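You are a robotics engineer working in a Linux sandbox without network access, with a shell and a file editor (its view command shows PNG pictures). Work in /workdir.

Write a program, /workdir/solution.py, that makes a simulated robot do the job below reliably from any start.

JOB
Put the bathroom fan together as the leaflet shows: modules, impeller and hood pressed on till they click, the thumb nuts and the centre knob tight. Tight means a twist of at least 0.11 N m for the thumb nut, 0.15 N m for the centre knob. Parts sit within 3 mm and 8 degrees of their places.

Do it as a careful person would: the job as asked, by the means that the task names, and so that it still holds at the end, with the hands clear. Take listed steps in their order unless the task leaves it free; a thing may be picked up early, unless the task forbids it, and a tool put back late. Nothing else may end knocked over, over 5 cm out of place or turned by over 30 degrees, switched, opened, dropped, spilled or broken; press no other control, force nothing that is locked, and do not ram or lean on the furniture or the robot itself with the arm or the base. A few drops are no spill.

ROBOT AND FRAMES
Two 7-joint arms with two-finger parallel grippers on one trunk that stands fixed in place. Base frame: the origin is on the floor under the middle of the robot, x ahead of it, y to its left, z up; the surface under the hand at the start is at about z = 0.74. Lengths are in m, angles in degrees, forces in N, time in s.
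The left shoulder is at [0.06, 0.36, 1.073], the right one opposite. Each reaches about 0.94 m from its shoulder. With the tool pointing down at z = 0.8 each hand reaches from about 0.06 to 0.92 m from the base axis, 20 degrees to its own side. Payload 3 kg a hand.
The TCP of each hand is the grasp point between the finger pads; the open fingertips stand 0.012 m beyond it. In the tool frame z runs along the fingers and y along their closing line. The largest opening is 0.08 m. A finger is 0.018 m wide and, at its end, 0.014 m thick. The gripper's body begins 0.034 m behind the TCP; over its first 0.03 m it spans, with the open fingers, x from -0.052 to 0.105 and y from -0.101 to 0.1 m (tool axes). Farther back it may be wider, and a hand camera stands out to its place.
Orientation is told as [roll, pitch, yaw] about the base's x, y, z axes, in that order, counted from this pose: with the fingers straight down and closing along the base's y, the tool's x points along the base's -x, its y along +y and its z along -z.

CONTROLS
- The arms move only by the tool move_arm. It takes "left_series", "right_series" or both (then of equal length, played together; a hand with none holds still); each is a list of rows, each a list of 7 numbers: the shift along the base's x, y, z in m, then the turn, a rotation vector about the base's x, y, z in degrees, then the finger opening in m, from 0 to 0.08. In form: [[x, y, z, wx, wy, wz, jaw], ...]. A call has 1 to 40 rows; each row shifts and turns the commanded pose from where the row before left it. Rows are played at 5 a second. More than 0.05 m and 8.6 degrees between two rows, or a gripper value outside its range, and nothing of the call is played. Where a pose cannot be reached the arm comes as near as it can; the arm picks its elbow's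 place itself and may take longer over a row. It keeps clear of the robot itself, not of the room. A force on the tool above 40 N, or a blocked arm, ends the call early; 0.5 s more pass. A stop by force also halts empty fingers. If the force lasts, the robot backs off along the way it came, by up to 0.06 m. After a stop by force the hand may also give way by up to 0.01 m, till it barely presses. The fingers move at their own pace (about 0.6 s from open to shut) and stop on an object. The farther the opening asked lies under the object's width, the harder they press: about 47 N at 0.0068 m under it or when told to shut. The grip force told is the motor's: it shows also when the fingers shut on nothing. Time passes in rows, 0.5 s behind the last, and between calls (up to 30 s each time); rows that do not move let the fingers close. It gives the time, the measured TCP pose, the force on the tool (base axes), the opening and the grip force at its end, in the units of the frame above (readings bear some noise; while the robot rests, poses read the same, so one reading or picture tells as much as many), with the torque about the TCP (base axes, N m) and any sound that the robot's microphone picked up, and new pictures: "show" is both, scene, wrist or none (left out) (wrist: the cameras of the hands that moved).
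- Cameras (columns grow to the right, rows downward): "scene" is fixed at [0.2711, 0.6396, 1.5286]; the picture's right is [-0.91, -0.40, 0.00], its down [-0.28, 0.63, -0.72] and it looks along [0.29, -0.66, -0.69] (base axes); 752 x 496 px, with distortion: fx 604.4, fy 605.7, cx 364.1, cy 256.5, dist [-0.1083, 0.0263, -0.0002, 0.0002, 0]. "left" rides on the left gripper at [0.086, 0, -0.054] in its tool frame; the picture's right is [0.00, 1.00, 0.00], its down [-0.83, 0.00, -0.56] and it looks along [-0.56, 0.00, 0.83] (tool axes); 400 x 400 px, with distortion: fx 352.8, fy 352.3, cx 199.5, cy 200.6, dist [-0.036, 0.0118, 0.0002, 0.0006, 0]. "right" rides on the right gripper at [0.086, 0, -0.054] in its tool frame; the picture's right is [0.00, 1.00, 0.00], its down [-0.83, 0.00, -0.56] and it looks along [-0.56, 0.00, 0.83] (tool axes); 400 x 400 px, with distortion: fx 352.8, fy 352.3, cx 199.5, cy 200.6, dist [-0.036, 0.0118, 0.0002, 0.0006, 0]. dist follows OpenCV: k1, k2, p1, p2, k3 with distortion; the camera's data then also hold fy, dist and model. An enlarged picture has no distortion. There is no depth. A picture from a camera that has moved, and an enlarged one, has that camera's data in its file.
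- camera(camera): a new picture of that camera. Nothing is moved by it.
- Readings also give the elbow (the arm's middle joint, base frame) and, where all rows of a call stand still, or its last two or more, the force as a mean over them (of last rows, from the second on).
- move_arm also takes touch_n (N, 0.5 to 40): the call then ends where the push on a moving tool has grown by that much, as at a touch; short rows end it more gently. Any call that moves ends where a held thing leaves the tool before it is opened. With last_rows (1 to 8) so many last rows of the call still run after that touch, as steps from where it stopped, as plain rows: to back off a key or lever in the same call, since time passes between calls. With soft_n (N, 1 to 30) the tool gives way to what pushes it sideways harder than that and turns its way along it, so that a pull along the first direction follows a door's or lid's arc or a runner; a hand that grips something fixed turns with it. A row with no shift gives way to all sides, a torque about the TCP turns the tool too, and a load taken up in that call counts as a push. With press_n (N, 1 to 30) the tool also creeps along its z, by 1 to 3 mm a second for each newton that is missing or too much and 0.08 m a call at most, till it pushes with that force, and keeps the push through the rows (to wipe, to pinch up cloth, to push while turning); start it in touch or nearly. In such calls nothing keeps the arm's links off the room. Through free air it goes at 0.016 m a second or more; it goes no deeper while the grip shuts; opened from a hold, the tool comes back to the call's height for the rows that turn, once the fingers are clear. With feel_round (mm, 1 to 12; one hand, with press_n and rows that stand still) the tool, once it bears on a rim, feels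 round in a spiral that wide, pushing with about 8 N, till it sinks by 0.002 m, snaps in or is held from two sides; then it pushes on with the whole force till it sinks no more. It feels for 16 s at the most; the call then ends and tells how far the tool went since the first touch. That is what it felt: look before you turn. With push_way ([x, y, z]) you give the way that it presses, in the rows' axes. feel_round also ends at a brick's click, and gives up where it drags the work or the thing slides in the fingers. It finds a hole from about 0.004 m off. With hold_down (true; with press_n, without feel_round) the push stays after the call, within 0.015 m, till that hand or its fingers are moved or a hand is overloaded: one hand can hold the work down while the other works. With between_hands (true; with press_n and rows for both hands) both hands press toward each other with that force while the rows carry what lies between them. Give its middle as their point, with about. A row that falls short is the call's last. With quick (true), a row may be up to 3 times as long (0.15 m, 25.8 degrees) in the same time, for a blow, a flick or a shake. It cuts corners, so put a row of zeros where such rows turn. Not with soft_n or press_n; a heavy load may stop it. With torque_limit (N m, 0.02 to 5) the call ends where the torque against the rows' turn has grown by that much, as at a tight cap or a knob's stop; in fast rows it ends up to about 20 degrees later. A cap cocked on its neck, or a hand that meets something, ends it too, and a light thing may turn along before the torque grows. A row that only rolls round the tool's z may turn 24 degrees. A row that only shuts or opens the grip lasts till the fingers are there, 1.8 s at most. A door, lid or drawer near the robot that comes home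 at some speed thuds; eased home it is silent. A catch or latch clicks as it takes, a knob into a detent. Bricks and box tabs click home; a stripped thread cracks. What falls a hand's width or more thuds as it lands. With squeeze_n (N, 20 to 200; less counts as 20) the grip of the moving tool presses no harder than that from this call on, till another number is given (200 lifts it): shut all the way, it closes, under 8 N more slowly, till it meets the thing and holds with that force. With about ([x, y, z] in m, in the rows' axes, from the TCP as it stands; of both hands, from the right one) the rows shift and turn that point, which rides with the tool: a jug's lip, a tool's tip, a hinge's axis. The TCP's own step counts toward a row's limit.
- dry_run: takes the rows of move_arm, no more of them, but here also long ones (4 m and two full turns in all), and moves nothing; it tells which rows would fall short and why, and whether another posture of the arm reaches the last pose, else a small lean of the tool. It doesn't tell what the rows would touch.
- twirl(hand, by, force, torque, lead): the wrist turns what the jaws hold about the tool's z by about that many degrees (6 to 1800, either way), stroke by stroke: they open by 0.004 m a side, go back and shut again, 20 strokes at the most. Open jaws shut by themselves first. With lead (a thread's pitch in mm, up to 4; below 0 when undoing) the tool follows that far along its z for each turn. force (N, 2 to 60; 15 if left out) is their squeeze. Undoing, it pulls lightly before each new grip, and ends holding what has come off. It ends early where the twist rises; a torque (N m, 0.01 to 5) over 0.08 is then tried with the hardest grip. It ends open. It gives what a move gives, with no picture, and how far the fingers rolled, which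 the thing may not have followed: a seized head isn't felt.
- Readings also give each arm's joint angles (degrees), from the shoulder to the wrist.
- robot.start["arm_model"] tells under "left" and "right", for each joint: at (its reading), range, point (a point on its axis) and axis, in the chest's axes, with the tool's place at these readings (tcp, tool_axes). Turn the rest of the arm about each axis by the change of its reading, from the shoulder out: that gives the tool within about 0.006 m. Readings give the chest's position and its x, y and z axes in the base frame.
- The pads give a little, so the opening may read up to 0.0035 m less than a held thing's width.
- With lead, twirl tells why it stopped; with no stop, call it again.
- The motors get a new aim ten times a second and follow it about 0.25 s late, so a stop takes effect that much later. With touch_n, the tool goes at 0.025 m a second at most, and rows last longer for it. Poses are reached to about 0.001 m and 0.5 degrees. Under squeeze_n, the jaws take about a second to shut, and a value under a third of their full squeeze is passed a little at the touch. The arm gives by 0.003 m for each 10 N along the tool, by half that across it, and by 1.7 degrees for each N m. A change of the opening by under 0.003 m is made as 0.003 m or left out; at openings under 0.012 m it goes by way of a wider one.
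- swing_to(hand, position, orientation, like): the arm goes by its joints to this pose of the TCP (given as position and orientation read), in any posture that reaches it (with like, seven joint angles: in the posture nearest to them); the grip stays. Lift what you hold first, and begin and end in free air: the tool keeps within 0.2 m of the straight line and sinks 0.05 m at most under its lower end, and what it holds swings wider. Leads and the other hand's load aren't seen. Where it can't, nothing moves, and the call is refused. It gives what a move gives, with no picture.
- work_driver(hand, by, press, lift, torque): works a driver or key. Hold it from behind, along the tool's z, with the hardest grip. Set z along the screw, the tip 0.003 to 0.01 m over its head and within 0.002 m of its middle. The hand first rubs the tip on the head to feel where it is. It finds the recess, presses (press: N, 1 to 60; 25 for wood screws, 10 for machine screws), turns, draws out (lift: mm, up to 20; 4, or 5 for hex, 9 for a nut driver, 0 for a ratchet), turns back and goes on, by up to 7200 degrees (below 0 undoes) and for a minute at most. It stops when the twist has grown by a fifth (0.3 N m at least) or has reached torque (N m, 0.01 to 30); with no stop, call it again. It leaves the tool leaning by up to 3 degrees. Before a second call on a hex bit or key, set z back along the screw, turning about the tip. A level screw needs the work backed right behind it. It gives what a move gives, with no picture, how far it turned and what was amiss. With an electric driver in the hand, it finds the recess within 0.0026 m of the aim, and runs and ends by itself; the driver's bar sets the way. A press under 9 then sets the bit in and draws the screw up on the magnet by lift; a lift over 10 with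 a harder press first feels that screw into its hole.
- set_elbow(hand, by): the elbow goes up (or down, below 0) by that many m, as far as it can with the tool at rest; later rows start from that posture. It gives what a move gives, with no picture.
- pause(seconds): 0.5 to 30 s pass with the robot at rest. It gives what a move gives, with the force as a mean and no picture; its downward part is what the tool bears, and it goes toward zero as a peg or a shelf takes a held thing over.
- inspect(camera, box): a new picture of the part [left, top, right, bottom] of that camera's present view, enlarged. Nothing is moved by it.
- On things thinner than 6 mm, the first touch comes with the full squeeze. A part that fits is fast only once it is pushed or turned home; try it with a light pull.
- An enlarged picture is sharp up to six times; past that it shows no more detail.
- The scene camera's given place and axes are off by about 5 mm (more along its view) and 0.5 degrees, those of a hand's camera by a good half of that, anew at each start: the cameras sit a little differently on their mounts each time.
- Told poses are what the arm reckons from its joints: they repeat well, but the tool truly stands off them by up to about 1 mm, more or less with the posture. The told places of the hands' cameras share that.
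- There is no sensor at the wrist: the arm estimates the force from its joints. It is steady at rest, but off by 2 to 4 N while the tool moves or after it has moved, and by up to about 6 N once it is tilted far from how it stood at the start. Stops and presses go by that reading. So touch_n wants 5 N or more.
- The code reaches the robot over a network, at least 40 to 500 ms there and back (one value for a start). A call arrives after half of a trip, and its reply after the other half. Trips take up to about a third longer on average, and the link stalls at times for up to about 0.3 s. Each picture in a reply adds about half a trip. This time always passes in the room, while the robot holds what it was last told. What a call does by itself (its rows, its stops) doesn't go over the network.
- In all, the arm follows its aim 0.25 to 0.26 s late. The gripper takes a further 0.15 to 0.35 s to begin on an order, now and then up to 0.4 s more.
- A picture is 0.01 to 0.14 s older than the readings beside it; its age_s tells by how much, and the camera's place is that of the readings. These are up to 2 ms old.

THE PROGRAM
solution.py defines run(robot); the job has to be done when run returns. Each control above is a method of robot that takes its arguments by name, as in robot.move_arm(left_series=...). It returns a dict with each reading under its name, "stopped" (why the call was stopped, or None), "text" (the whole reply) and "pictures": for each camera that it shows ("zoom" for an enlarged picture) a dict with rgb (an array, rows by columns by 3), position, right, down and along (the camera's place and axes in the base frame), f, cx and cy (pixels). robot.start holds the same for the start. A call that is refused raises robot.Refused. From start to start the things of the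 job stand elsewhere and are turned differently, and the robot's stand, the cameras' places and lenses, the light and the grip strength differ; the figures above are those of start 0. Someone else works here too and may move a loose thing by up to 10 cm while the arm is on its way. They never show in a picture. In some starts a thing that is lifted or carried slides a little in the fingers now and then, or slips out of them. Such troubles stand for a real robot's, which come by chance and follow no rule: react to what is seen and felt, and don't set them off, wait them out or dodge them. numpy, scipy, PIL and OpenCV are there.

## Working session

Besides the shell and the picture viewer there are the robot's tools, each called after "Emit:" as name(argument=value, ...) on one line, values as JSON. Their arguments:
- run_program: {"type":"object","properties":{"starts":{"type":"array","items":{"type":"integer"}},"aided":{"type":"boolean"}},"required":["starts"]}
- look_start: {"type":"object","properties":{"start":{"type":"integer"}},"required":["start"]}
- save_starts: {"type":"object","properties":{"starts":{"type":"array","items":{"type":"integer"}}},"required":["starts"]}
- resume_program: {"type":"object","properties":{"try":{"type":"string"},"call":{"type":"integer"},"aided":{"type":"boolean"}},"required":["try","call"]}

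Start 0 reads:
clock: 0.0
left_position: [0.4076, 0.0495, 1.0474]
left_orientation: [0.0, 0.0, 0.0]
left_wrist_force: [0.0, 0.0, 0.0]
left_wrist_torque: [0.0, 0.0, 0.0]
left_finger_gap: 0.0799
left_finger_force: 0.2
left_joint angles: [35.0, -12.4, 6.6, 136.1, 1.7, 56.3, 40.5]
left_elbow: [0.0639, 0.3452, 1.3988]
right_position: [0.4291, -0.3001, 1.0566]
right_orientation: [0.0, 0.1, 0.0]
right_wrist_force: [0.0, 0.0, 0.0]
right_wrist_torque: [0.0, 0.0, 0.0]
right_finger_gap: 0.0799
right_finger_force: 0.1
right_joint angles: [4.5, -30.1, 4.5, 150.5, 2.6, 59.5, 7.1]
right_elbow: [-0.0271, -0.3599, 1.3879]
chest position: [0.0, 0.0001, 1.0729]
chest axes: [[1.0, -0.0002, 0.0], [0.0002, 1.0, 0.0], [0.0, 0.0, 1.0]]
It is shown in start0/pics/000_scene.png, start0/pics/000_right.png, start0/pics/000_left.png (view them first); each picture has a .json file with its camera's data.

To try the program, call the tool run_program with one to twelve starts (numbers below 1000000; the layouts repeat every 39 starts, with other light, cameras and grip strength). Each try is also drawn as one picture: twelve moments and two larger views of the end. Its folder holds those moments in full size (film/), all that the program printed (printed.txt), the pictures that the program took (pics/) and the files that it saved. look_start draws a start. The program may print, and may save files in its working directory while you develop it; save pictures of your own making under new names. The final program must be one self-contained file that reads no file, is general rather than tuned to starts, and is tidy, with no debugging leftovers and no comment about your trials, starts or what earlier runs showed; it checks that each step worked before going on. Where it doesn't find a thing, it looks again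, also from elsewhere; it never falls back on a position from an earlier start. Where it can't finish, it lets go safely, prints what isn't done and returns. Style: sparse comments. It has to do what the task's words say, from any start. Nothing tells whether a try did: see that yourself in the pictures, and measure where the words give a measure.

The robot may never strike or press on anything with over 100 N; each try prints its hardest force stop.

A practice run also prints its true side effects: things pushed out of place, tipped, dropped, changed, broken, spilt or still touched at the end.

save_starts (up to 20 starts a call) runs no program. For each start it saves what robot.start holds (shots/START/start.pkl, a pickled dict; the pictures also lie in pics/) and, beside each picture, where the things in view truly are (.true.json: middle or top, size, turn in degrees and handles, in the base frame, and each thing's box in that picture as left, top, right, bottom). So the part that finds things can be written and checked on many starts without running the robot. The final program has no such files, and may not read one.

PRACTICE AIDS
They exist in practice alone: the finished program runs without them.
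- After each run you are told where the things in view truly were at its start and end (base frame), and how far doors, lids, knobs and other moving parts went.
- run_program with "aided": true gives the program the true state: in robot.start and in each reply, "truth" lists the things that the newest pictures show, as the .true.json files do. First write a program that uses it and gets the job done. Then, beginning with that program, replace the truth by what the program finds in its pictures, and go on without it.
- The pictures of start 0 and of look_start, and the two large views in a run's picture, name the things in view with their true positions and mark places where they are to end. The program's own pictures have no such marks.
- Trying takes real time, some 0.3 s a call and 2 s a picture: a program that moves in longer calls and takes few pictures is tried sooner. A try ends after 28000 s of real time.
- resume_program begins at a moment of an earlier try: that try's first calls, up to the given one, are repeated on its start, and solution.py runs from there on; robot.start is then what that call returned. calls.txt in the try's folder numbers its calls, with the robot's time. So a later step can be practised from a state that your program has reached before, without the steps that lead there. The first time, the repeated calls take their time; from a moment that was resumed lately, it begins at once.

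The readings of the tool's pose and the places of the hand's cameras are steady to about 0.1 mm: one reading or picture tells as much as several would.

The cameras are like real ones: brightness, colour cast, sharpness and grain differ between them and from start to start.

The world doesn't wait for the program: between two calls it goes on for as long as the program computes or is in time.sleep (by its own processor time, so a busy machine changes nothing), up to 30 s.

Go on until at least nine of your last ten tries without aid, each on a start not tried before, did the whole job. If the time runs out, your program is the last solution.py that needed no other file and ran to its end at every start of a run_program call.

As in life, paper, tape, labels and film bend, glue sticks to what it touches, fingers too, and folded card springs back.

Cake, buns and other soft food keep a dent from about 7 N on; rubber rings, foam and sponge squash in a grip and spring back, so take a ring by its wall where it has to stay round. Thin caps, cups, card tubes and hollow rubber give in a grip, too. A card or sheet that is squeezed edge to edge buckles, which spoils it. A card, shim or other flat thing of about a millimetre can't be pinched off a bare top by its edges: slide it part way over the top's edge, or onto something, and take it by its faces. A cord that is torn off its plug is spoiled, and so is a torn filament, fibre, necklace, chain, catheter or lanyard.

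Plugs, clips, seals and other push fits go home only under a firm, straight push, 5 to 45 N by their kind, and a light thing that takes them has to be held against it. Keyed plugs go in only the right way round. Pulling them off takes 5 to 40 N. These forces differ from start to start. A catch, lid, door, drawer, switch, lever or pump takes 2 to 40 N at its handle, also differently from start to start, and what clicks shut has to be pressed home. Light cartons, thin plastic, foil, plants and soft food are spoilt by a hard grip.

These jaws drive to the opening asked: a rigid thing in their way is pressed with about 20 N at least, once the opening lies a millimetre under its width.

```bash
cd /workdir; ls -laR . | head -50; cat start0/pics/*.json; nproc; free -g; python3 -V; pip list 2>/dev/null
```

```text
.:
total 16
drwxr-xr-x  4 agent agent 4096 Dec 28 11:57 .
drwxr-xr-x 22 root  root  4096 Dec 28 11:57 ..
drwxr-xr-x  2 agent agent 4096 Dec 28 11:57 pics
drwxr-xr-x  3 agent agent 4096 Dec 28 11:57 start0

./pics:
total 8
drwxr-xr-x 2 agent agent 4096 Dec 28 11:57 .
drwxr-xr-x 4 agent agent 4096 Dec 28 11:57 ..

./start0:
total 12
drwxr-xr-x 3 agent agent 4096 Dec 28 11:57 .
drwxr-xr-x 4 agent agent 4096 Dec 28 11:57 ..
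drwxr-xr-x 2 agent agent 4096 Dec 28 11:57 pics

./start0/pics:
total 912
drwxr-xr-x 2 agent agent   4096 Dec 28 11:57 .
drwxr-xr-x 3 agent agent   4096 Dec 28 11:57 ..
-rw-r--r-- 1 agent agent    263 Jan  1  1970 000_left.json
-rw-r--r-- 1 agent agent 212409 Jan  1  1970 000_left.png
-rw-r--r-- 1 agent agent    274 Jan  1  1970 000_right.json
-rw-r--r-- 1 agent agent 212271 Jan  1  1970 000_right.png
-rw-r--r-- 1 agent agent    277 Jan  1  1970 000_scene.json
-rw-r--r-- 1 agent agent 486123 Jan  1  1970 000_scene.png
{"position": [0.3215, 0.0502, 1.1023], "right": [0.0001, 1.0, 0.0001], "down": [0.828, -0.0, 0.5607], "along": [0.5607, 0.0, -0.828], "f": 352.8, "cx": 199.5, "cy": 200.6, "fy": 352.3, "dist": [-0.036, 0.0118, 0.0002, 0.0006, 0], "model": "radial", "age_s": 0.04}{"position": [0.3431, -0.2991, 1.1097], "right": [0.0009, 1.0, 0.0001], "down": [0.8285, -0.0008, 0.5599], "along": [0.5599, -0.0004, -0.8285], "f": 352.8, "cx": 199.5, "cy": 200.6, "fy": 352.3, "dist": [-0.036, 0.0118, 0.0002, 0.0006, 0], "model": "radial", "age_s": 0.047}{"position": [0.2711, 0.6396, 1.5286], "right": [-0.9145, -0.4047, 0.0], "down": [-0.279, 0.6305, -0.7243], "along": [0.2931, -0.6623, -0.6895], "f": 604.4, "cx": 364.1, "cy": 256.5, "fy": 605.7, "dist": [-0.1083, 0.0263, -0.0002, 0.0002, 0], "model": "radial", "age_s": 0.065}2
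               total        used        free      shared  buff/cache   available
Mem:               3           0           3           0           0           3
Swap:              0           0           0
Python 3.13.15
```

View /workdir/start0/pics/000_scene.png

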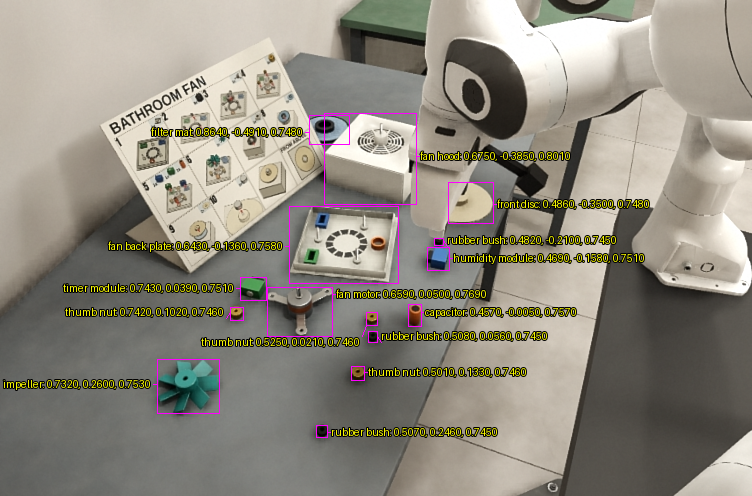

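View /workdir/start0/pics/000_right.png

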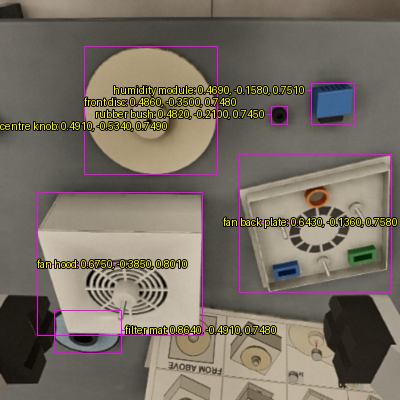

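View /workdir/start0/pics/000_left.png

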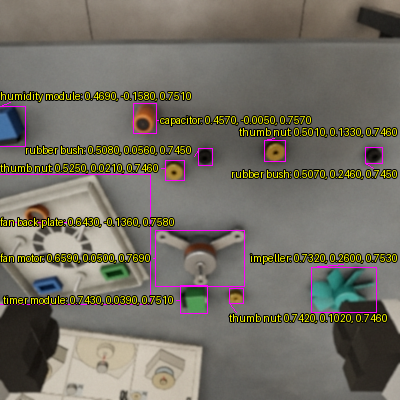

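Emit:
save_starts(starts=[0,1,2,3,4,5,6,7,8,9,10,11,12,13,14,15,16,17,18,19])

```text
shots/0: start.pkl, pics/000_scene.true.json, pics/000_right.true.json, pics/000_left.true.json
shots/1: start.pkl, pics/000_scene.true.json, pics/000_right.true.json, pics/000_left.true.json
shots/2: start.pkl, pics/000_scene.true.json, pics/000_right.true.json, pics/000_left.true.json
shots/3: start.pkl, pics/000_scene.true.json, pics/000_right.true.json, pics/000_left.true.json
shots/4: start.pkl, pics/000_scene.true.json, pics/000_right.true.json, pics/000_left.true.json
shots/5: start.pkl, pics/000_scene.true.json, pics/000_right.true.json, pics/000_left.true.json
shots/6: start.pkl, pics/000_scene.true.json, pics/000_right.true.json, pics/000_left.true.json
shots/7: start.pkl, pics/000_scene.true.json, pics/000_right.true.json, pics/000_left.true.json
shots/8: start.pkl, pics/000_scene.true.json, pics/000_right.true.json, pics/000_left.true.json
shots/9: start.pkl, pics/000_scene.true.json, pics/000_right.true.json, pics/000_left.true.json
shots/10: start.pkl, pics/000_scene.true.json, pics/000_right.true.json, pics/000_left.true.json
shots/11: start.pkl, pics/000_scene.true.json, pics/000_right.true.json, pics/000_left.true.json
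shots/12: start.pkl, pics/000_scene.true.json, pics/000_right.true.json, pics/000_left.true.json
shots/13: start.pkl, pics/000_scene.true.json, pics/000_right.true.json, pics/000_left.true.json
shots/14: start.pkl, pics/000_scene.true.json, pics/000_right.true.json, pics/000_left.true.json
shots/15: start.pkl, pics/000_scene.true.json, pics/000_right.true.json, pics/000_left.true.json
shots/16: start.pkl, pics/000_scene.true.json, pics/000_right.true.json, pics/000_left.true.json
shots/17: start.pkl, pics/000_scene.true.json, pics/000_right.true.json, pics/000_left.true.json
shots/18: start.pkl, pics/000_scene.true.json, pics/000_right.true.json, pics/000_left.true.json
shots/19: start.pkl, pics/000_scene.true.json, pics/000_right.true.json, pics/000_left.true.json
```

```bash
cd /workdir; ls -R shots | head -30; cat shots/0/pics/*scene.true.json; python3 -c "
import pickle
d=pickle.load(open('shots/0/start.pkl','rb'))
for k,v in d.items():
    if k!='pictures': print(k,':',v)
print({k:list(v.keys()) for k,v in d['pictures'].items()})
import numpy, scipy, cv2, PIL
print(numpy.__version__, scipy.__version__, cv2.__version__, PIL.__version__)
"
```

```text
shots:
0
1
10
11
12
13
14
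15
16
17
18
19
2
3
4
5
6
7
8
9

shots/0:
pics
start.pkl

shots/0/pics:
000_left.json
000_left.png
000_left.true.json
{"time_s": 0.0, "things": [{"name": "fan back plate", "centre": [0.643, -0.136, 0.758], "size": [0.182, 0.182, 0.037], "yaw": -74.0, "tilt": 0, "foot_top_z": [0.74, 0.777], "box": [289, 206, 398, 283]}, {"name": "rubber bush", "centre": [0.507, 0.246, 0.745], "size": [0.016, 0.016, 0.01], "yaw": -17.0, "tilt": 0, "foot_top_z": [0.74, 0.75], "box": [316, 425, 327, 437]}, {"name": "rubber bush", "centre": [0.482, -0.21, 0.745], "size": [0.016, 0.016, 0.01], "yaw": 127.0, "tilt": 0, "foot_top_z": [0.74, 0.75], "box": [434, 238, 443, 245]}, {"name": "rubber bush", "centre": [0.508, 0.056, 0.745], "size": [0.016, 0.016, 0.01], "yaw": -85.0, "tilt": 0, "foot_top_z": [0.74, 0.75], "box": [368, 331, 377, 342]}, {"name": "fan motor", "centre": [0.659, 0.05, 0.769], "size": [0.114, 0.101, 0.058], "yaw": -90.0, "tilt": 0, "foot_top_z": [0.74, 0.798], "box": [267, 287, 332, 336]}, {"name": "capacitor", "centre": [0.457, -0.005, 0.757], "size": [0.02, 0.02, 0.034], "yaw": -139.0, "tilt": 0, "foot_top_z": [0.74, 0.774], "box": [408, 304, 421, 326]}, {"name": "filter mat", "centre": [0.864, -0.491, 0.748], "size": [0.12, 0.12, 0.016], "yaw": 101.0, "tilt": 0, "foot_top_z": [0.74, 0.756], "box": [309, 115, 349, 144]}, {"name": "front disc", "centre": [0.486, -0.35, 0.748], "size": [0.144, 0.144, 0.016], "yaw": 80.0, "tilt": 0, "foot_top_z": [0.74, 0.756], "box": [448, 182, 493, 223]}, {"name": "thumb nut", "centre": [0.501, 0.133, 0.746], "size": [0.02, 0.02, 0.012], "yaw": -161.0, "tilt": 0, "foot_top_z": [0.74, 0.752], "box": [351, 366, 364, 380]}, {"name": "thumb nut", "centre": [0.742, 0.102, 0.746], "size": [0.02, 0.02, 0.012], "yaw": 144.0, "tilt": 0, "foot_top_z":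 [0.74, 0.752], "box": [230, 307, 243, 320]}, {"name": "thumb nut", "centre": [0.525, 0.021, 0.746], "size": [0.02, 0.02, 0.012], "yaw": 91.0, "tilt": 0, "foot_top_z": [0.74, 0.752], "box": [366, 312, 377, 325]}, {"name": "impeller", "centre": [0.732, 0.26, 0.753], "size": [0.094, 0.096, 0.026], "yaw": -150.0, "tilt": 0, "foot_top_z": [0.74, 0.766], "box": [157, 359, 219, 413]}, {"name": "timer module", "centre": [0.743, 0.039, 0.751], "size": [0.036, 0.022, 0.036], "yaw": -174.0, "tilt": 90, "foot_top_z": [0.74, 0.762], "box": [240, 277, 266, 300]}, {"name": "humidity module", "centre": [0.469, -0.158, 0.751], "size": [0.036, 0.022, 0.036], "yaw": -82.0, "tilt": 90, "foot_top_z": [0.74, 0.762], "box": [427, 247, 449, 270]}, {"name": "fan hood", "centre": [0.675, -0.385, 0.801], "size": [0.178, 0.178, 0.122], "yaw": -91.0, "tilt": 0, "foot_top_z": [0.74, 0.862], "box": [324, 113, 416, 204]}, {"name": "centre knob", "centre": [0.491, -0.534, 0.749], "size": [0.026, 0.026, 0.018], "yaw": 58.0, "tilt": 0, "foot_top_z": [0.74, 0.757]}]}stopped : None
text : clock: 0.0
left_position: [0.4076, 0.0495, 1.0474]
left_orientation: [0.0, 0.0, 0.0]
left_wrist_force: [0.0, 0.0, 0.0]
left_wrist_torque: [0.0, 0.0, 0.0]
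left_finger_gap: 0.0799
left_finger_force: 0.2
left_joint angles: [35.0, -12.4, 6.6, 136.1, 1.7, 56.3, 40.5]
left_elbow: [0.0639, 0.3452, 1.3988]
right_position: [0.4291, -0.3001, 1.0566]
right_orientation: [0.0, 0.1, 0.0]
right_wrist_force: [0.0, 0.0, 0.0]
right_wrist_torque: [0.0, 0.0, 0.0]
right_finger_gap: 0.0799
right_finger_force: 0.1
right_joint angles: [4.5, -30.1, 4.5, 150.5, 2.6, 59.5, 7.1]
right_elbow: [-0.0271, -0.3599, 1.3879]
chest position: [0.0, 0.0001, 1.0729]
chest axes: [[1.0, -0.0002, 0.0], [0.0002, 1.0, 0.0], [0.0, 0.0, 1.0]]
clock : 0.0
left_position : [0.4076, 0.0495, 1.0474]
left_orientation : [0.0, 0.0, 0.0]
left_wrist_force : [0.0, 0.0, 0.0]
left_wrist_torque : [0.0, 0.0, 0.0]
left_finger_gap : 0.0799
left_finger_force : 0.2
left_joint angles : [35.0, -12.4, 6.6, 136.1, 1.7, 56.3, 40.5]
left_elbow : [0.0639, 0.3452, 1.3988]
right_position : [0.4291, -0.3001, 1.0566]
right_orientation : [0.0, 0.1, 0.0]
right_wrist_force : [0.0, 0.0, 0.0]
right_wrist_torque : [0.0, 0.0, 0.0]
right_finger_gap : 0.0799
right_finger_force : 0.1
right_joint angles : [4.5, -30.1, 4.5, 150.5, 2.6, 59.5, 7.1]
right_elbow : [-0.0271, -0.3599, 1.3879]
chest position : [0.0, 0.0001, 1.0729]
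chest axes : [[1.0, -0.0002, 0.0], [0.0002, 1.0, 0.0], [0.0, 0.0, 1.0]]
arm_model : {'left': {'at': [34.99, -12.43, 6.56, 136.11, 1.7, 56.25, 40.47], 'range': [[-164.0, 164.0], [-99.0, 99.0], [-164.0, 164.0], [6.0, 174.0], [-164.0, 164.0], [-33.0, 179.0], [-209.0, 119.0]], 'point': [[0.06, 0.36, 0.0], [0.06, 0.36, 0.0], [0.0043, 0.399, 0.3086], [0.0644, 0.3454, 0.3262], [0.3406, 0.1066, 0.1815], [0.3406, 0.1066, 0.1815], [0.4076, 0.0495, 0.0745]], 'axis': [[0.0, 0.0, -1.0], [0.5735, 0.8192, 0.0], [0.1764, -0.1235, -0.9766], [0.6612, 0.7498, 0.0246], [-0.6326, 0.5396, 0.5555], [0.6489, 0.7609, 0.0], [0.0, 0.0001, 1.0]], 'slides': [False, False, False, False, False, False, False], 'tcp': [0.4076, 0.0495, -0.0255], 'tool_axes': [[-1.0, -0.0002, 0.0], [-0.0002, 1.0, 0.0], [0.0, -0.0001, -1.0]]}, 'right': {'at': [4.52, -30.06, 4.49, 150.52, 2.62, 59.55, 7.09], 'range': [[-164.0, 164.0], [-99.0, 99.0], [-164.0, 164.0], [6.0, 174.0], [-164.0, 164.0], [-33.0, 179.0], [-209.0, 119.0]], 'point': [[0.06, -0.36, 0.0], [0.06, -0.36, 0.0], [-0.0978, -0.3725, 0.2735], [-0.0273, -0.3604, 0.3147], [0.342, -0.3107, 0.1907], [0.342, -0.3107, 0.1907], [0.4292, -0.2999, 0.0836]], 'axis': [[0.0, 0.0, 1.0], [-0.0788, 0.9969, 0.0], [-0.4993, -0.0395, 0.8655], [-0.1461, 0.9885, -0.0392], [0.8549, 0.1062, -0.5077], [-0.1232, 0.9924, 0.0002], [-0.0011, 0.0001, -1.0]], 'slides': [False, False, False, False, False, False, False], 'tcp': [0.4291, -0.2999, -0.0164], 'tool_axes': [[-1.0, 0.0003, 0.0011], [0.0003, 1.0, 0.0001], [-0.0011, 0.0001, -1.0]]}}
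{'scene': ['position', 'right', 'down', 'along', 'f', 'cx', 'cy', 'fy', 'dist', 'model', 'age_s', 'rgb'], 'right': ['position', 'right', 'down', 'along', 'f', 'cx', 'cy', 'fy', 'dist', 'model', 'age_s', 'rgb'], 'left': ['position', 'right', 'down', 'along', 'f', 'cx', 'cy', 'fy', 'dist', 'model', 'age_s', 'rgb']}
2.3.5 1.16.1 4.12.0 12.3.0
```

Emit:
save_starts(starts=[20,21,22,23,24,25,26,27,28,29,30,31,32,33,34,35,36,37,38])

```text
shots/20: start.pkl, pics/000_scene.true.json, pics/000_right.true.json, pics/000_left.true.json
shots/21: start.pkl, pics/000_scene.true.json, pics/000_right.true.json, pics/000_left.true.json
shots/22: start.pkl, pics/000_scene.true.json, pics/000_right.true.json, pics/000_left.true.json
shots/23: start.pkl, pics/000_scene.true.json, pics/000_right.true.json, pics/000_left.true.json
shots/24: start.pkl, pics/000_scene.true.json, pics/000_right.true.json, pics/000_left.true.json
shots/25: start.pkl, pics/000_scene.true.json, pics/000_right.true.json, pics/000_left.true.json
shots/26: start.pkl, pics/000_scene.true.json, pics/000_right.true.json, pics/000_left.true.json
shots/27: start.pkl, pics/000_scene.true.json, pics/000_right.true.json, pics/000_left.true.json
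shots/28: start.pkl, pics/000_scene.true.json, pics/000_right.true.json, pics/000_left.true.json
shots/29: start.pkl, pics/000_scene.true.json, pics/000_right.true.json, pics/000_left.true.json
shots/30: start.pkl, pics/000_scene.true.json, pics/000_right.true.json, pics/000_left.true.json
shots/31: start.pkl, pics/000_scene.true.json, pics/000_right.true.json, pics/000_left.true.json
shots/32: start.pkl, pics/000_scene.true.json, pics/000_right.true.json, pics/000_left.true.json
shots/33: start.pkl, pics/000_scene.true.json, pics/000_right.true.json, pics/000_left.true.json
shots/34: start.pkl, pics/000_scene.true.json, pics/000_right.true.json, pics/000_left.true.json
shots/35: start.pkl, pics/000_scene.true.json, pics/000_right.true.json, pics/000_left.true.json
shots/36: start.pkl, pics/000_scene.true.json, pics/000_right.true.json, pics/000_left.true.json
shots/37: start.pkl, pics/000_scene.true.json, pics/000_right.true.json, pics/000_left.true.json
shots/38: start.pkl, pics/000_scene.true.json, pics/000_right.true.json, pics/000_left.true.json
```

```bash
cd /workdir; cat > solution.py <<'E'
import numpy as np
from PIL import Image
def run(robot):
    print(robot.start.get('truth'))
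    def sv(r,n):
        for k,p in r['pictures'].items():
            Image.fromarray(p['rgb']).save(f'{n}_{k}.png'); print(n,k,p['rgb'].shape,{a:b for a,b in p.items() if a!='rgb'})
    sv(robot.inspect(camera='scene',box=[90,30,330,280]),'leaf')
    sv(robot.inspect(camera='scene',box=[100,80,210,190]),'leafa')
    sv(robot.inspect(camera='scene',box=[190,35,300,145]),'leafb')
    sv(robot.inspect(camera='scene',box=[140,165,250,275]),'leafc')
    sv(robot.inspect(camera='scene',box=[220,115,330,225]),'leafd')
    sv(robot.inspect(camera='scene',box=[280,190,405,290]),'plate')
    sv(robot.inspect(camera='scene',box=[225,270,340,345]),'motor')
    sv(robot.inspect(camera='scene',box=[300,105,425,210]),'hood')
    sv(robot.inspect(camera='right',box=[235,150,400,300]),'plater')
    sv(robot.inspect(camera='right',box=[260,70,370,140]),'modr')
    sv(robot.inspect(camera='left',box=[150,220,260,320]),'motl')
    sv(robot.inspect(camera='left',box=[120,95,220,195]),'nutl')
E
```

```text
(no output)
```

Emit:
run_program(starts=[0], aided=true)

```text
start 0: the program ran to its end; ended at 8 s after 12 calls; force stops 0; side effects: none; picture: runs/003_start0/film.png
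truly, at the start (base frame, m): fan back plate middle [0.643, -0.136, 0.758], turned -74.0 degrees; rubber bush middle [0.507, 0.246, 0.745], turned -17.0 degrees; rubber bush middle [0.482, -0.21, 0.745], turned 127.0 degrees; rubber bush middle [0.508, 0.056, 0.745], turned -85.0 degrees; fan motor middle [0.659, 0.05, 0.769], turned -90.0 degrees; capacitor middle [0.457, -0.005, 0.757], turned -139.0 degrees; filter mat middle [0.864, -0.491, 0.748], turned 101.0 degrees; front disc middle [0.486, -0.35, 0.748], turned 80.0 degrees; thumb nut middle [0.501, 0.133, 0.746], turned -161.0 degrees; thumb nut middle [0.742, 0.102, 0.746], turned 144.0 degrees; thumb nut middle [0.525, 0.021, 0.746], turned 91.0 degrees; impeller middle [0.732, 0.26, 0.753], turned -150.0 degrees; timer module middle [0.743, 0.039, 0.751], turned -174.0 degrees; humidity module middle [0.469, -0.158, 0.751], turned -82.0 degrees; fan hood middle [0.675, -0.385, 0.801], turned -91.0 degrees; centre knob middle [0.491, -0.534, 0.749], turned 58.0 degrees
truly, at the end (base frame, m): fan back plate middle [0.643, -0.136, 0.758], turned -74.0 degrees; rubber bush middle [0.507, 0.246, 0.745], turned -17.0 degrees; rubber bush middle [0.482, -0.21, 0.745], turned 127.0 degrees; rubber bush middle [0.508, 0.056, 0.745], turned -85.0 degrees; fan motor middle [0.659, 0.05, 0.769], turned -90.0 degrees; capacitor middle [0.457, -0.005, 0.757], turned -139.0 degrees; filter mat middle [0.864, -0.491, 0.748], turned 101.0 degrees; front disc middle [0.486, -0.35, 0.748], turned 80.0 degrees; thumb nut middle [0.501, 0.133, 0.746], turned -161.0 degrees; thumb nut middle [0.742, 0.102, 0.746], turned 144.0 degrees; thumb nut middle [0.525, 0.021, 0.746], turned 91.0 degrees; impeller middle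 [0.732, 0.26, 0.753], turned -150.0 degrees; timer module middle [0.743, 0.039, 0.751], turned -174.0 degrees; humidity module middle [0.469, -0.158, 0.751], turned -82.0 degrees; fan hood middle [0.675, -0.385, 0.801], turned -91.0 degrees; centre knob middle [0.491, -0.534, 0.749], turned 58.0 degrees
along': array([ 0.2931, -0.6623, -0.6895]), 'f': 2626.3, 'cx': 903.3, 'cy': 983.0, 'age_s': 0.053}
leafc zoom (497, 752, 3) {'position': array([0.2711, 0.6396, 1.5286]), 'right': array([-0.9145, -0.4047,  0.    ]), 'down': array([-0.279 ,  0.6305, -0.7243]), 'along': array([ 0.2931, -0.6623, -0.6895]), 'f': 2690.6, 'cx': 1138.6, 'cy': 413.4, 'age_s': 0.083}
leafd zoom (497, 752, 3) {'position': array([0.2711, 0.6396, 1.5286]), 'right': array([-0.9145, -0.4047,  0.    ]), 'down': array([-0.279 ,  0.6305, -0.7243]), 'along': array([ 0.2931, -0.6623, -0.6895]), 'f': 2697.0, 'cx': 777.4, 'cy': 637.3, 'age_s': 0.1}
plate zoom (497, 752, 3) {'position': array([0.2711, 0.6396, 1.5286]), 'right': array([-0.9145, -0.4047,  0.    ]), 'down': array([-0.279 ,  0.6305, -0.7243]), 'along': array([ 0.2931, -0.6623, -0.6895]), 'f': 3003.5, 'cx': 483.8, 'cy': 330.6, 'age_s': 0.106}
motor zoom (497, 752, 3) {'position': array([0.2711, 0.6396, 1.5286]), 'right': array([-0.9145, -0.4047,  0.    ]), 'down': array([-0.279 ,  0.6305, -0.7243]), 'along': array([ 0.2931, -0.6623, -0.6895]), 'f': 3915.9, 'cx': 908.4, 'cy': -83.6, 'age_s': 0.106}
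hood zoom (497, 752, 3) {'position': array([0.2711, 0.6396, 1.5286]), 'right': array([-0.9145, -0.4047,  0.    ]), 'down': array([-0.279 ,  0.6305, -0.7243]), 'along': array([ 0.2931, -0.6623, -0.6895]), 'f': 2836.1, 'cx': 383.5, 'cy': 714.9, 'age_s': 0.067}
plater zoom (400, 400, 3) {'position': array([ 0.3432, -0.2991,  1.1097]), 'right': array([7.e-04, 1.e+00, 1.e-04]), 'down': array([ 8.285e-01, -6.000e-04,  5.599e-01]), 'along': array([ 5.599e-01, -3.000e-04, -8.285e-01]), 'f': 843.4, 'cx': -85.0, 'cy': 140.7, 'age_s': 0.036}
modr zoom (400, 400, 3) {'position': array([ 0.3432, -0.2991,  1.1097]), 'right': array([7.e-04, 1.e+00, 1.e-04]), 'down': array([ 8.285e-01, -6.000e-04,  5.599e-01]), 'along': array([ 5.599e-01, -3.000e-04, -8.285e-01]), 'f': 1261.9, 'cx': -216.8, 'cy': 545.3, 'age_s': 0.028}
motl zoom (400, 400, 3) {'position': array([0.3215, 0.0503, 1.1022]), 'right': array([-1.e-04,  1.e+00,  1.e-04]), 'down': array([8.280e-01, 1.000e-04, 5.607e-01]), 'along': array([ 5.607e-01,  1.000e-04, -8.280e-01]), 'f': 1277.2, 'cx': 180.0, 'cy': -52.7, 'age_s': 0.017}
nutl zoom (400, 400, 3) {'position': array([0.3215, 0.0503, 1.1023]), 'right': array([-1.e-04,  1.e+00,  1.e-04]), 'down': array([8.280e-01, 1.000e-04, 5.607e-01]), 'along': array([ 5.607e-01,  1.000e-04, -8.280e-01]), 'f': 1400.6, 'cx': 317.8, 'cy': 422.0, 'age_s': 0.04}
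```

```bash
cd /workdir; ls -R runs/003_start0 | head -80; head -c 3500 runs/003_start0/printed.txt; cat runs/003_start0/calls.txt
```

```text
runs/003_start0:
calls.txt
film
film.png
hood_zoom.png
leaf_zoom.png
leafa_zoom.png
leafb_zoom.png
leafc_zoom.png
leafd_zoom.png
modr_zoom.png
motl_zoom.png
motor_zoom.png
nutl_zoom.png
pics
plate_zoom.png
plater_zoom.png
printed.txt
solution.py

runs/003_start0/film:
00_0s.png
01_0s.png
02_0s.png
03_5s.png
04_5s.png
05_5s.png
06_5s.png
07_5s.png
08_5s.png
09_8s.png
10_8s.png
11_8s.png

runs/003_start0/pics:
000_left.json
000_left.png
000_right.json
000_right.png
000_scene.json
000_scene.png
001_zoom.json
001_zoom.png
002_zoom.json
002_zoom.png
003_zoom.json
003_zoom.png
004_zoom.json
004_zoom.png
005_zoom.json
005_zoom.png
006_zoom.json
006_zoom.png
007_zoom.json
007_zoom.png
008_zoom.json
008_zoom.png
010_zoom.json
010_zoom.png
011_zoom.json
011_zoom.png
012_zoom.json
012_zoom.png
013_zoom.json
013_zoom.png
[{'name': 'fan back plate', 'centre': [0.643, -0.136, 0.758], 'size': [0.182, 0.182, 0.037], 'yaw': -74.0, 'tilt': 0, 'foot_top_z': [0.74, 0.777]}, {'name': 'rubber bush', 'centre': [0.507, 0.246, 0.745], 'size': [0.016, 0.016, 0.01], 'yaw': -17.0, 'tilt': 0, 'foot_top_z': [0.74, 0.75]}, {'name': 'rubber bush', 'centre': [0.482, -0.21, 0.745], 'size': [0.016, 0.016, 0.01], 'yaw': 127.0, 'tilt': 0, 'foot_top_z': [0.74, 0.75]}, {'name': 'rubber bush', 'centre': [0.508, 0.056, 0.745], 'size': [0.016, 0.016, 0.01], 'yaw': -85.0, 'tilt': 0, 'foot_top_z': [0.74, 0.75]}, {'name': 'fan motor', 'centre': [0.659, 0.05, 0.769], 'size': [0.114, 0.101, 0.058], 'yaw': -90.0, 'tilt': 0, 'foot_top_z': [0.74, 0.798]}, {'name': 'capacitor', 'centre': [0.457, -0.005, 0.757], 'size': [0.02, 0.02, 0.034], 'yaw': -139.0, 'tilt': 0, 'foot_top_z':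 [0.74, 0.774]}, {'name': 'filter mat', 'centre': [0.864, -0.491, 0.748], 'size': [0.12, 0.12, 0.016], 'yaw': 101.0, 'tilt': 0, 'foot_top_z': [0.74, 0.756]}, {'name': 'front disc', 'centre': [0.486, -0.35, 0.748], 'size': [0.144, 0.144, 0.016], 'yaw': 80.0, 'tilt': 0, 'foot_top_z': [0.74, 0.756]}, {'name': 'thumb nut', 'centre': [0.501, 0.133, 0.746], 'size': [0.02, 0.02, 0.012], 'yaw': -161.0, 'tilt': 0, 'foot_top_z': [0.74, 0.752]}, {'name': 'thumb nut', 'centre': [0.742, 0.102, 0.746], 'size': [0.02, 0.02, 0.012], 'yaw': 144.0, 'tilt': 0, 'foot_top_z': [0.74, 0.752]}, {'name': 'thumb nut', 'centre': [0.525, 0.021, 0.746], 'size': [0.02, 0.02, 0.012], 'yaw': 91.0, 'tilt': 0, 'foot_top_z': [0.74, 0.752]}, {'name': 'impeller', 'centre': [0.732, 0.26, 0.753], 'size': [0.094, 0.096, 0.026], 'yaw': -150.0, 'tilt': 0, 'foot_top_z': [0.74, 0.766]}, {'name': 'timer module', 'centre': [0.743, 0.039, 0.751], 'size': [0.036, 0.022, 0.036], 'yaw': -174.0, 'tilt': 90, 'foot_top_z': [0.74, 0.762]}, {'name': 'humidity module', 'centre': [0.469, -0.158, 0.751], 'size': [0.036, 0.022, 0.036], 'yaw': -82.0, 'tilt': 90, 'foot_top_z': [0.74, 0.762]}, {'name': 'fan hood', 'centre': [0.675, -0.385, 0.801], 'size': [0.178, 0.178, 0.122], 'yaw': -91.0, 'tilt': 0, 'foot_top_z': [0.74, 0.862]}, {'name': 'centre knob', 'centre': [0.491, -0.534, 0.749], 'size': [0.026, 0.026, 0.018], 'yaw': 58.0, 'tilt': 0, 'foot_top_z': [0.74, 0.757]}]
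leaf zoom (497, 752, 3) {'position': array([0.2711, 0.6396, 1.5286]), 'right': array([-0.9145, -0.4047,  0.    ]), 'down': array([-0.279 ,  0.6305, -0.7243]), 'along': array([ 0.2931, -0.6623, -0.6895]), 'f': 1161.9, 'cx': 682.2, 'cy': 450.9, 'age_s': 0.046}
leafa zoom (497, 752, 3) {'position': array([0.2711, 0.6396, 1.5286]), 'right': array([-0.9145, -0.4047,  0.    ]), 'down': array([-0.279 ,  0.6305, -0.7243]), 'along': array([ 0.2931, -0.6623, -0.6895]), 'f': 2622.3, 'cx': 1303.3, 'cy': 787.2, 'age_s': 0.062}
leafb zoom (497, 752, 3) {'position': array([0.2711, 0.6396, 1.5286]), 'right': array([-0.9145, -0.4047,  0.    ]), 'down': array([-0.279 ,  0.6305, -0.7243]), 'along': array([ 0.2931, -0.6623, -0.6895]), 'f': 2626.3, 'cx': 903.3, 'cy': 983.0, 'age_s': 0.053}
leafc zoom (497, 752, 3) {'position': array([0.2711, 0.6396, 1.5286]), 'right': array([-0.9145, -0.4047,  0.    ]), 'down': array([-0.279 ,  0.6305, -0.7243]), 'along': array([ 0.2931, -0.6623, -0.6895]), 'f': 2690.6, 'cx': 1138.6, 'cy': 413.4, 'age_s': 0.083}
leafd zoom (497, 752, 3) {'position': array([0.2711, 0.6396, 1.5286]), 'right': array([-0.9145, -0.4047,  0.    ]), 'down': array([-0.279 ,  0.6305, -0.7243]), 'along': array([ 0.2931, -0.61 0.2 s inspect
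2 0.9 s inspect
3 1.6 s inspect
4 2.3 s inspect
5 3.0 s inspect
6 3.7 s inspect
7 4.4 s inspect
8 5.1 s inspect
9 5.8 s inspect
10 6.3 s inspect
11 6.9 s inspect
12 7.5 s inspect
```

View /workdir/runs/003_start0/leaf_zoom.png

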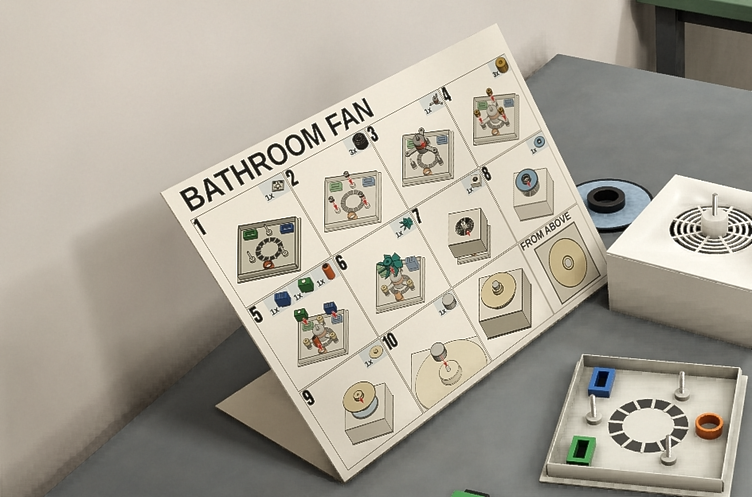

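View /workdir/runs/003_start0/film.png

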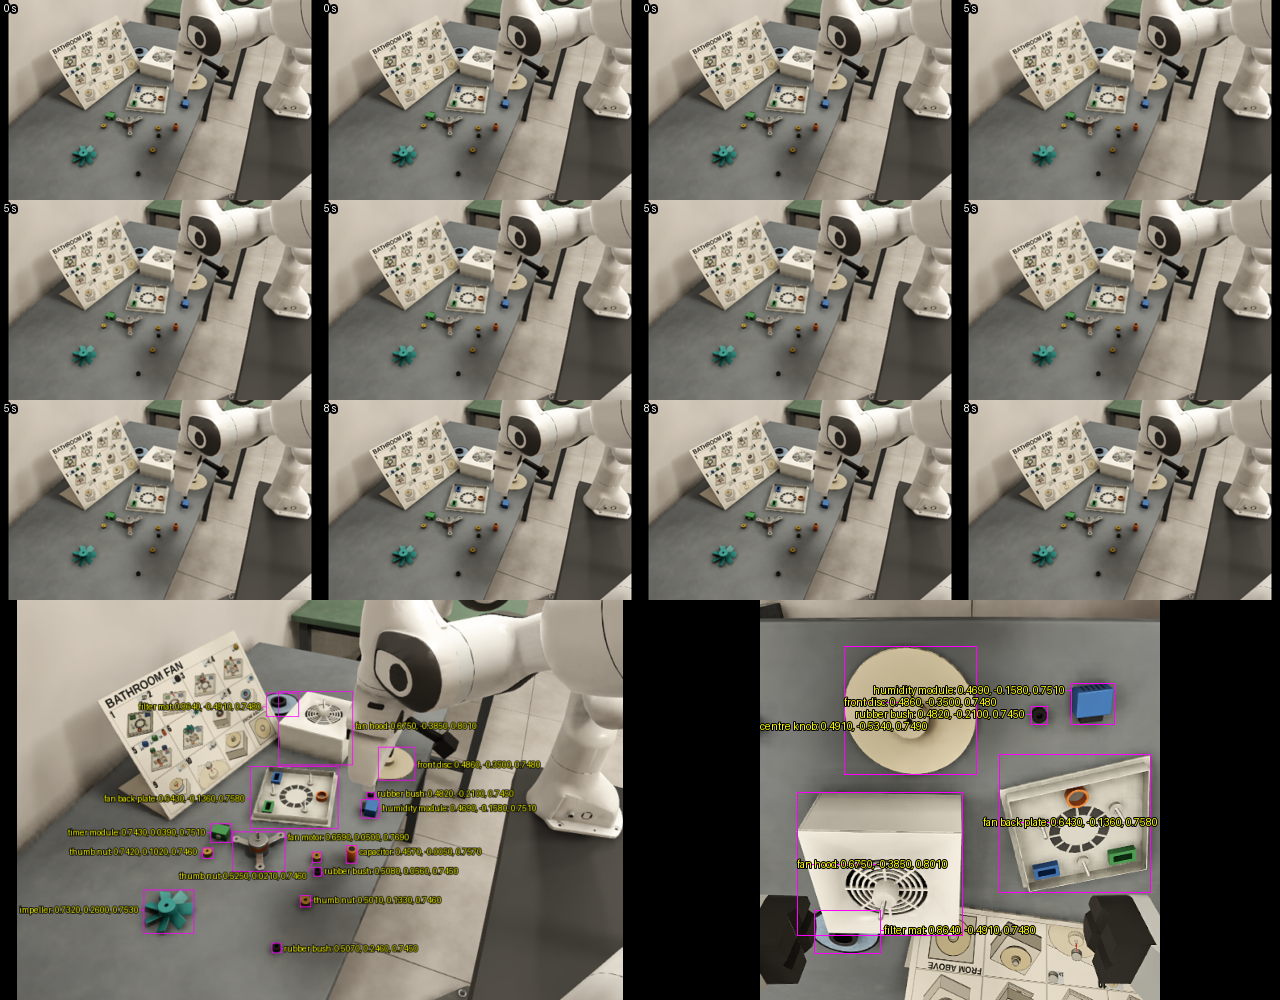

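```bash
cd /workdir; mkdir -p tmp; cat > mont.py <<'E'
import sys
from PIL import Image, ImageDraw
def mont(files,out,cols=2,scale=1.0,label=True):
    ims=[Image.open(f).convert('RGB') for f in files]
    ims=[i.resize((int(i.width*scale),int(i.height*scale)),Image.LANCZOS) if scale!=1 else i for i in ims]
    w=max(i.width for i in ims);h=max(i.height for i in ims)
    rows=(len(ims)+cols-1)//cols
    M=Image.new('RGB',(w*cols,h*rows))
    for k,i in enumerate(ims):
        if label: ImageDraw.Draw(i).text((2,2),'/'.join(files[k].split('/')[-3:]),fill=(255,0,0))
        M.paste(i,((k%cols)*w,(k//cols)*h))
    M.save(out)
if __name__=='__main__':
    mont(sys.argv[4:],sys.argv[1],int(sys.argv[2]),float(sys.argv[3]))
E
R=runs/003_start0; python3 mont.py tmp/a.png 2 1 $R/leaf[a-d]_zoom.png; python3 mont.py tmp/b.png 2 1 $R/{plate,motor,hood}_zoom.png;  python3 mont.py tmp/c.png 2 1.5 $R/{plater,modr,motl,nutl}_zoom.png
```

```text
(no output)
```

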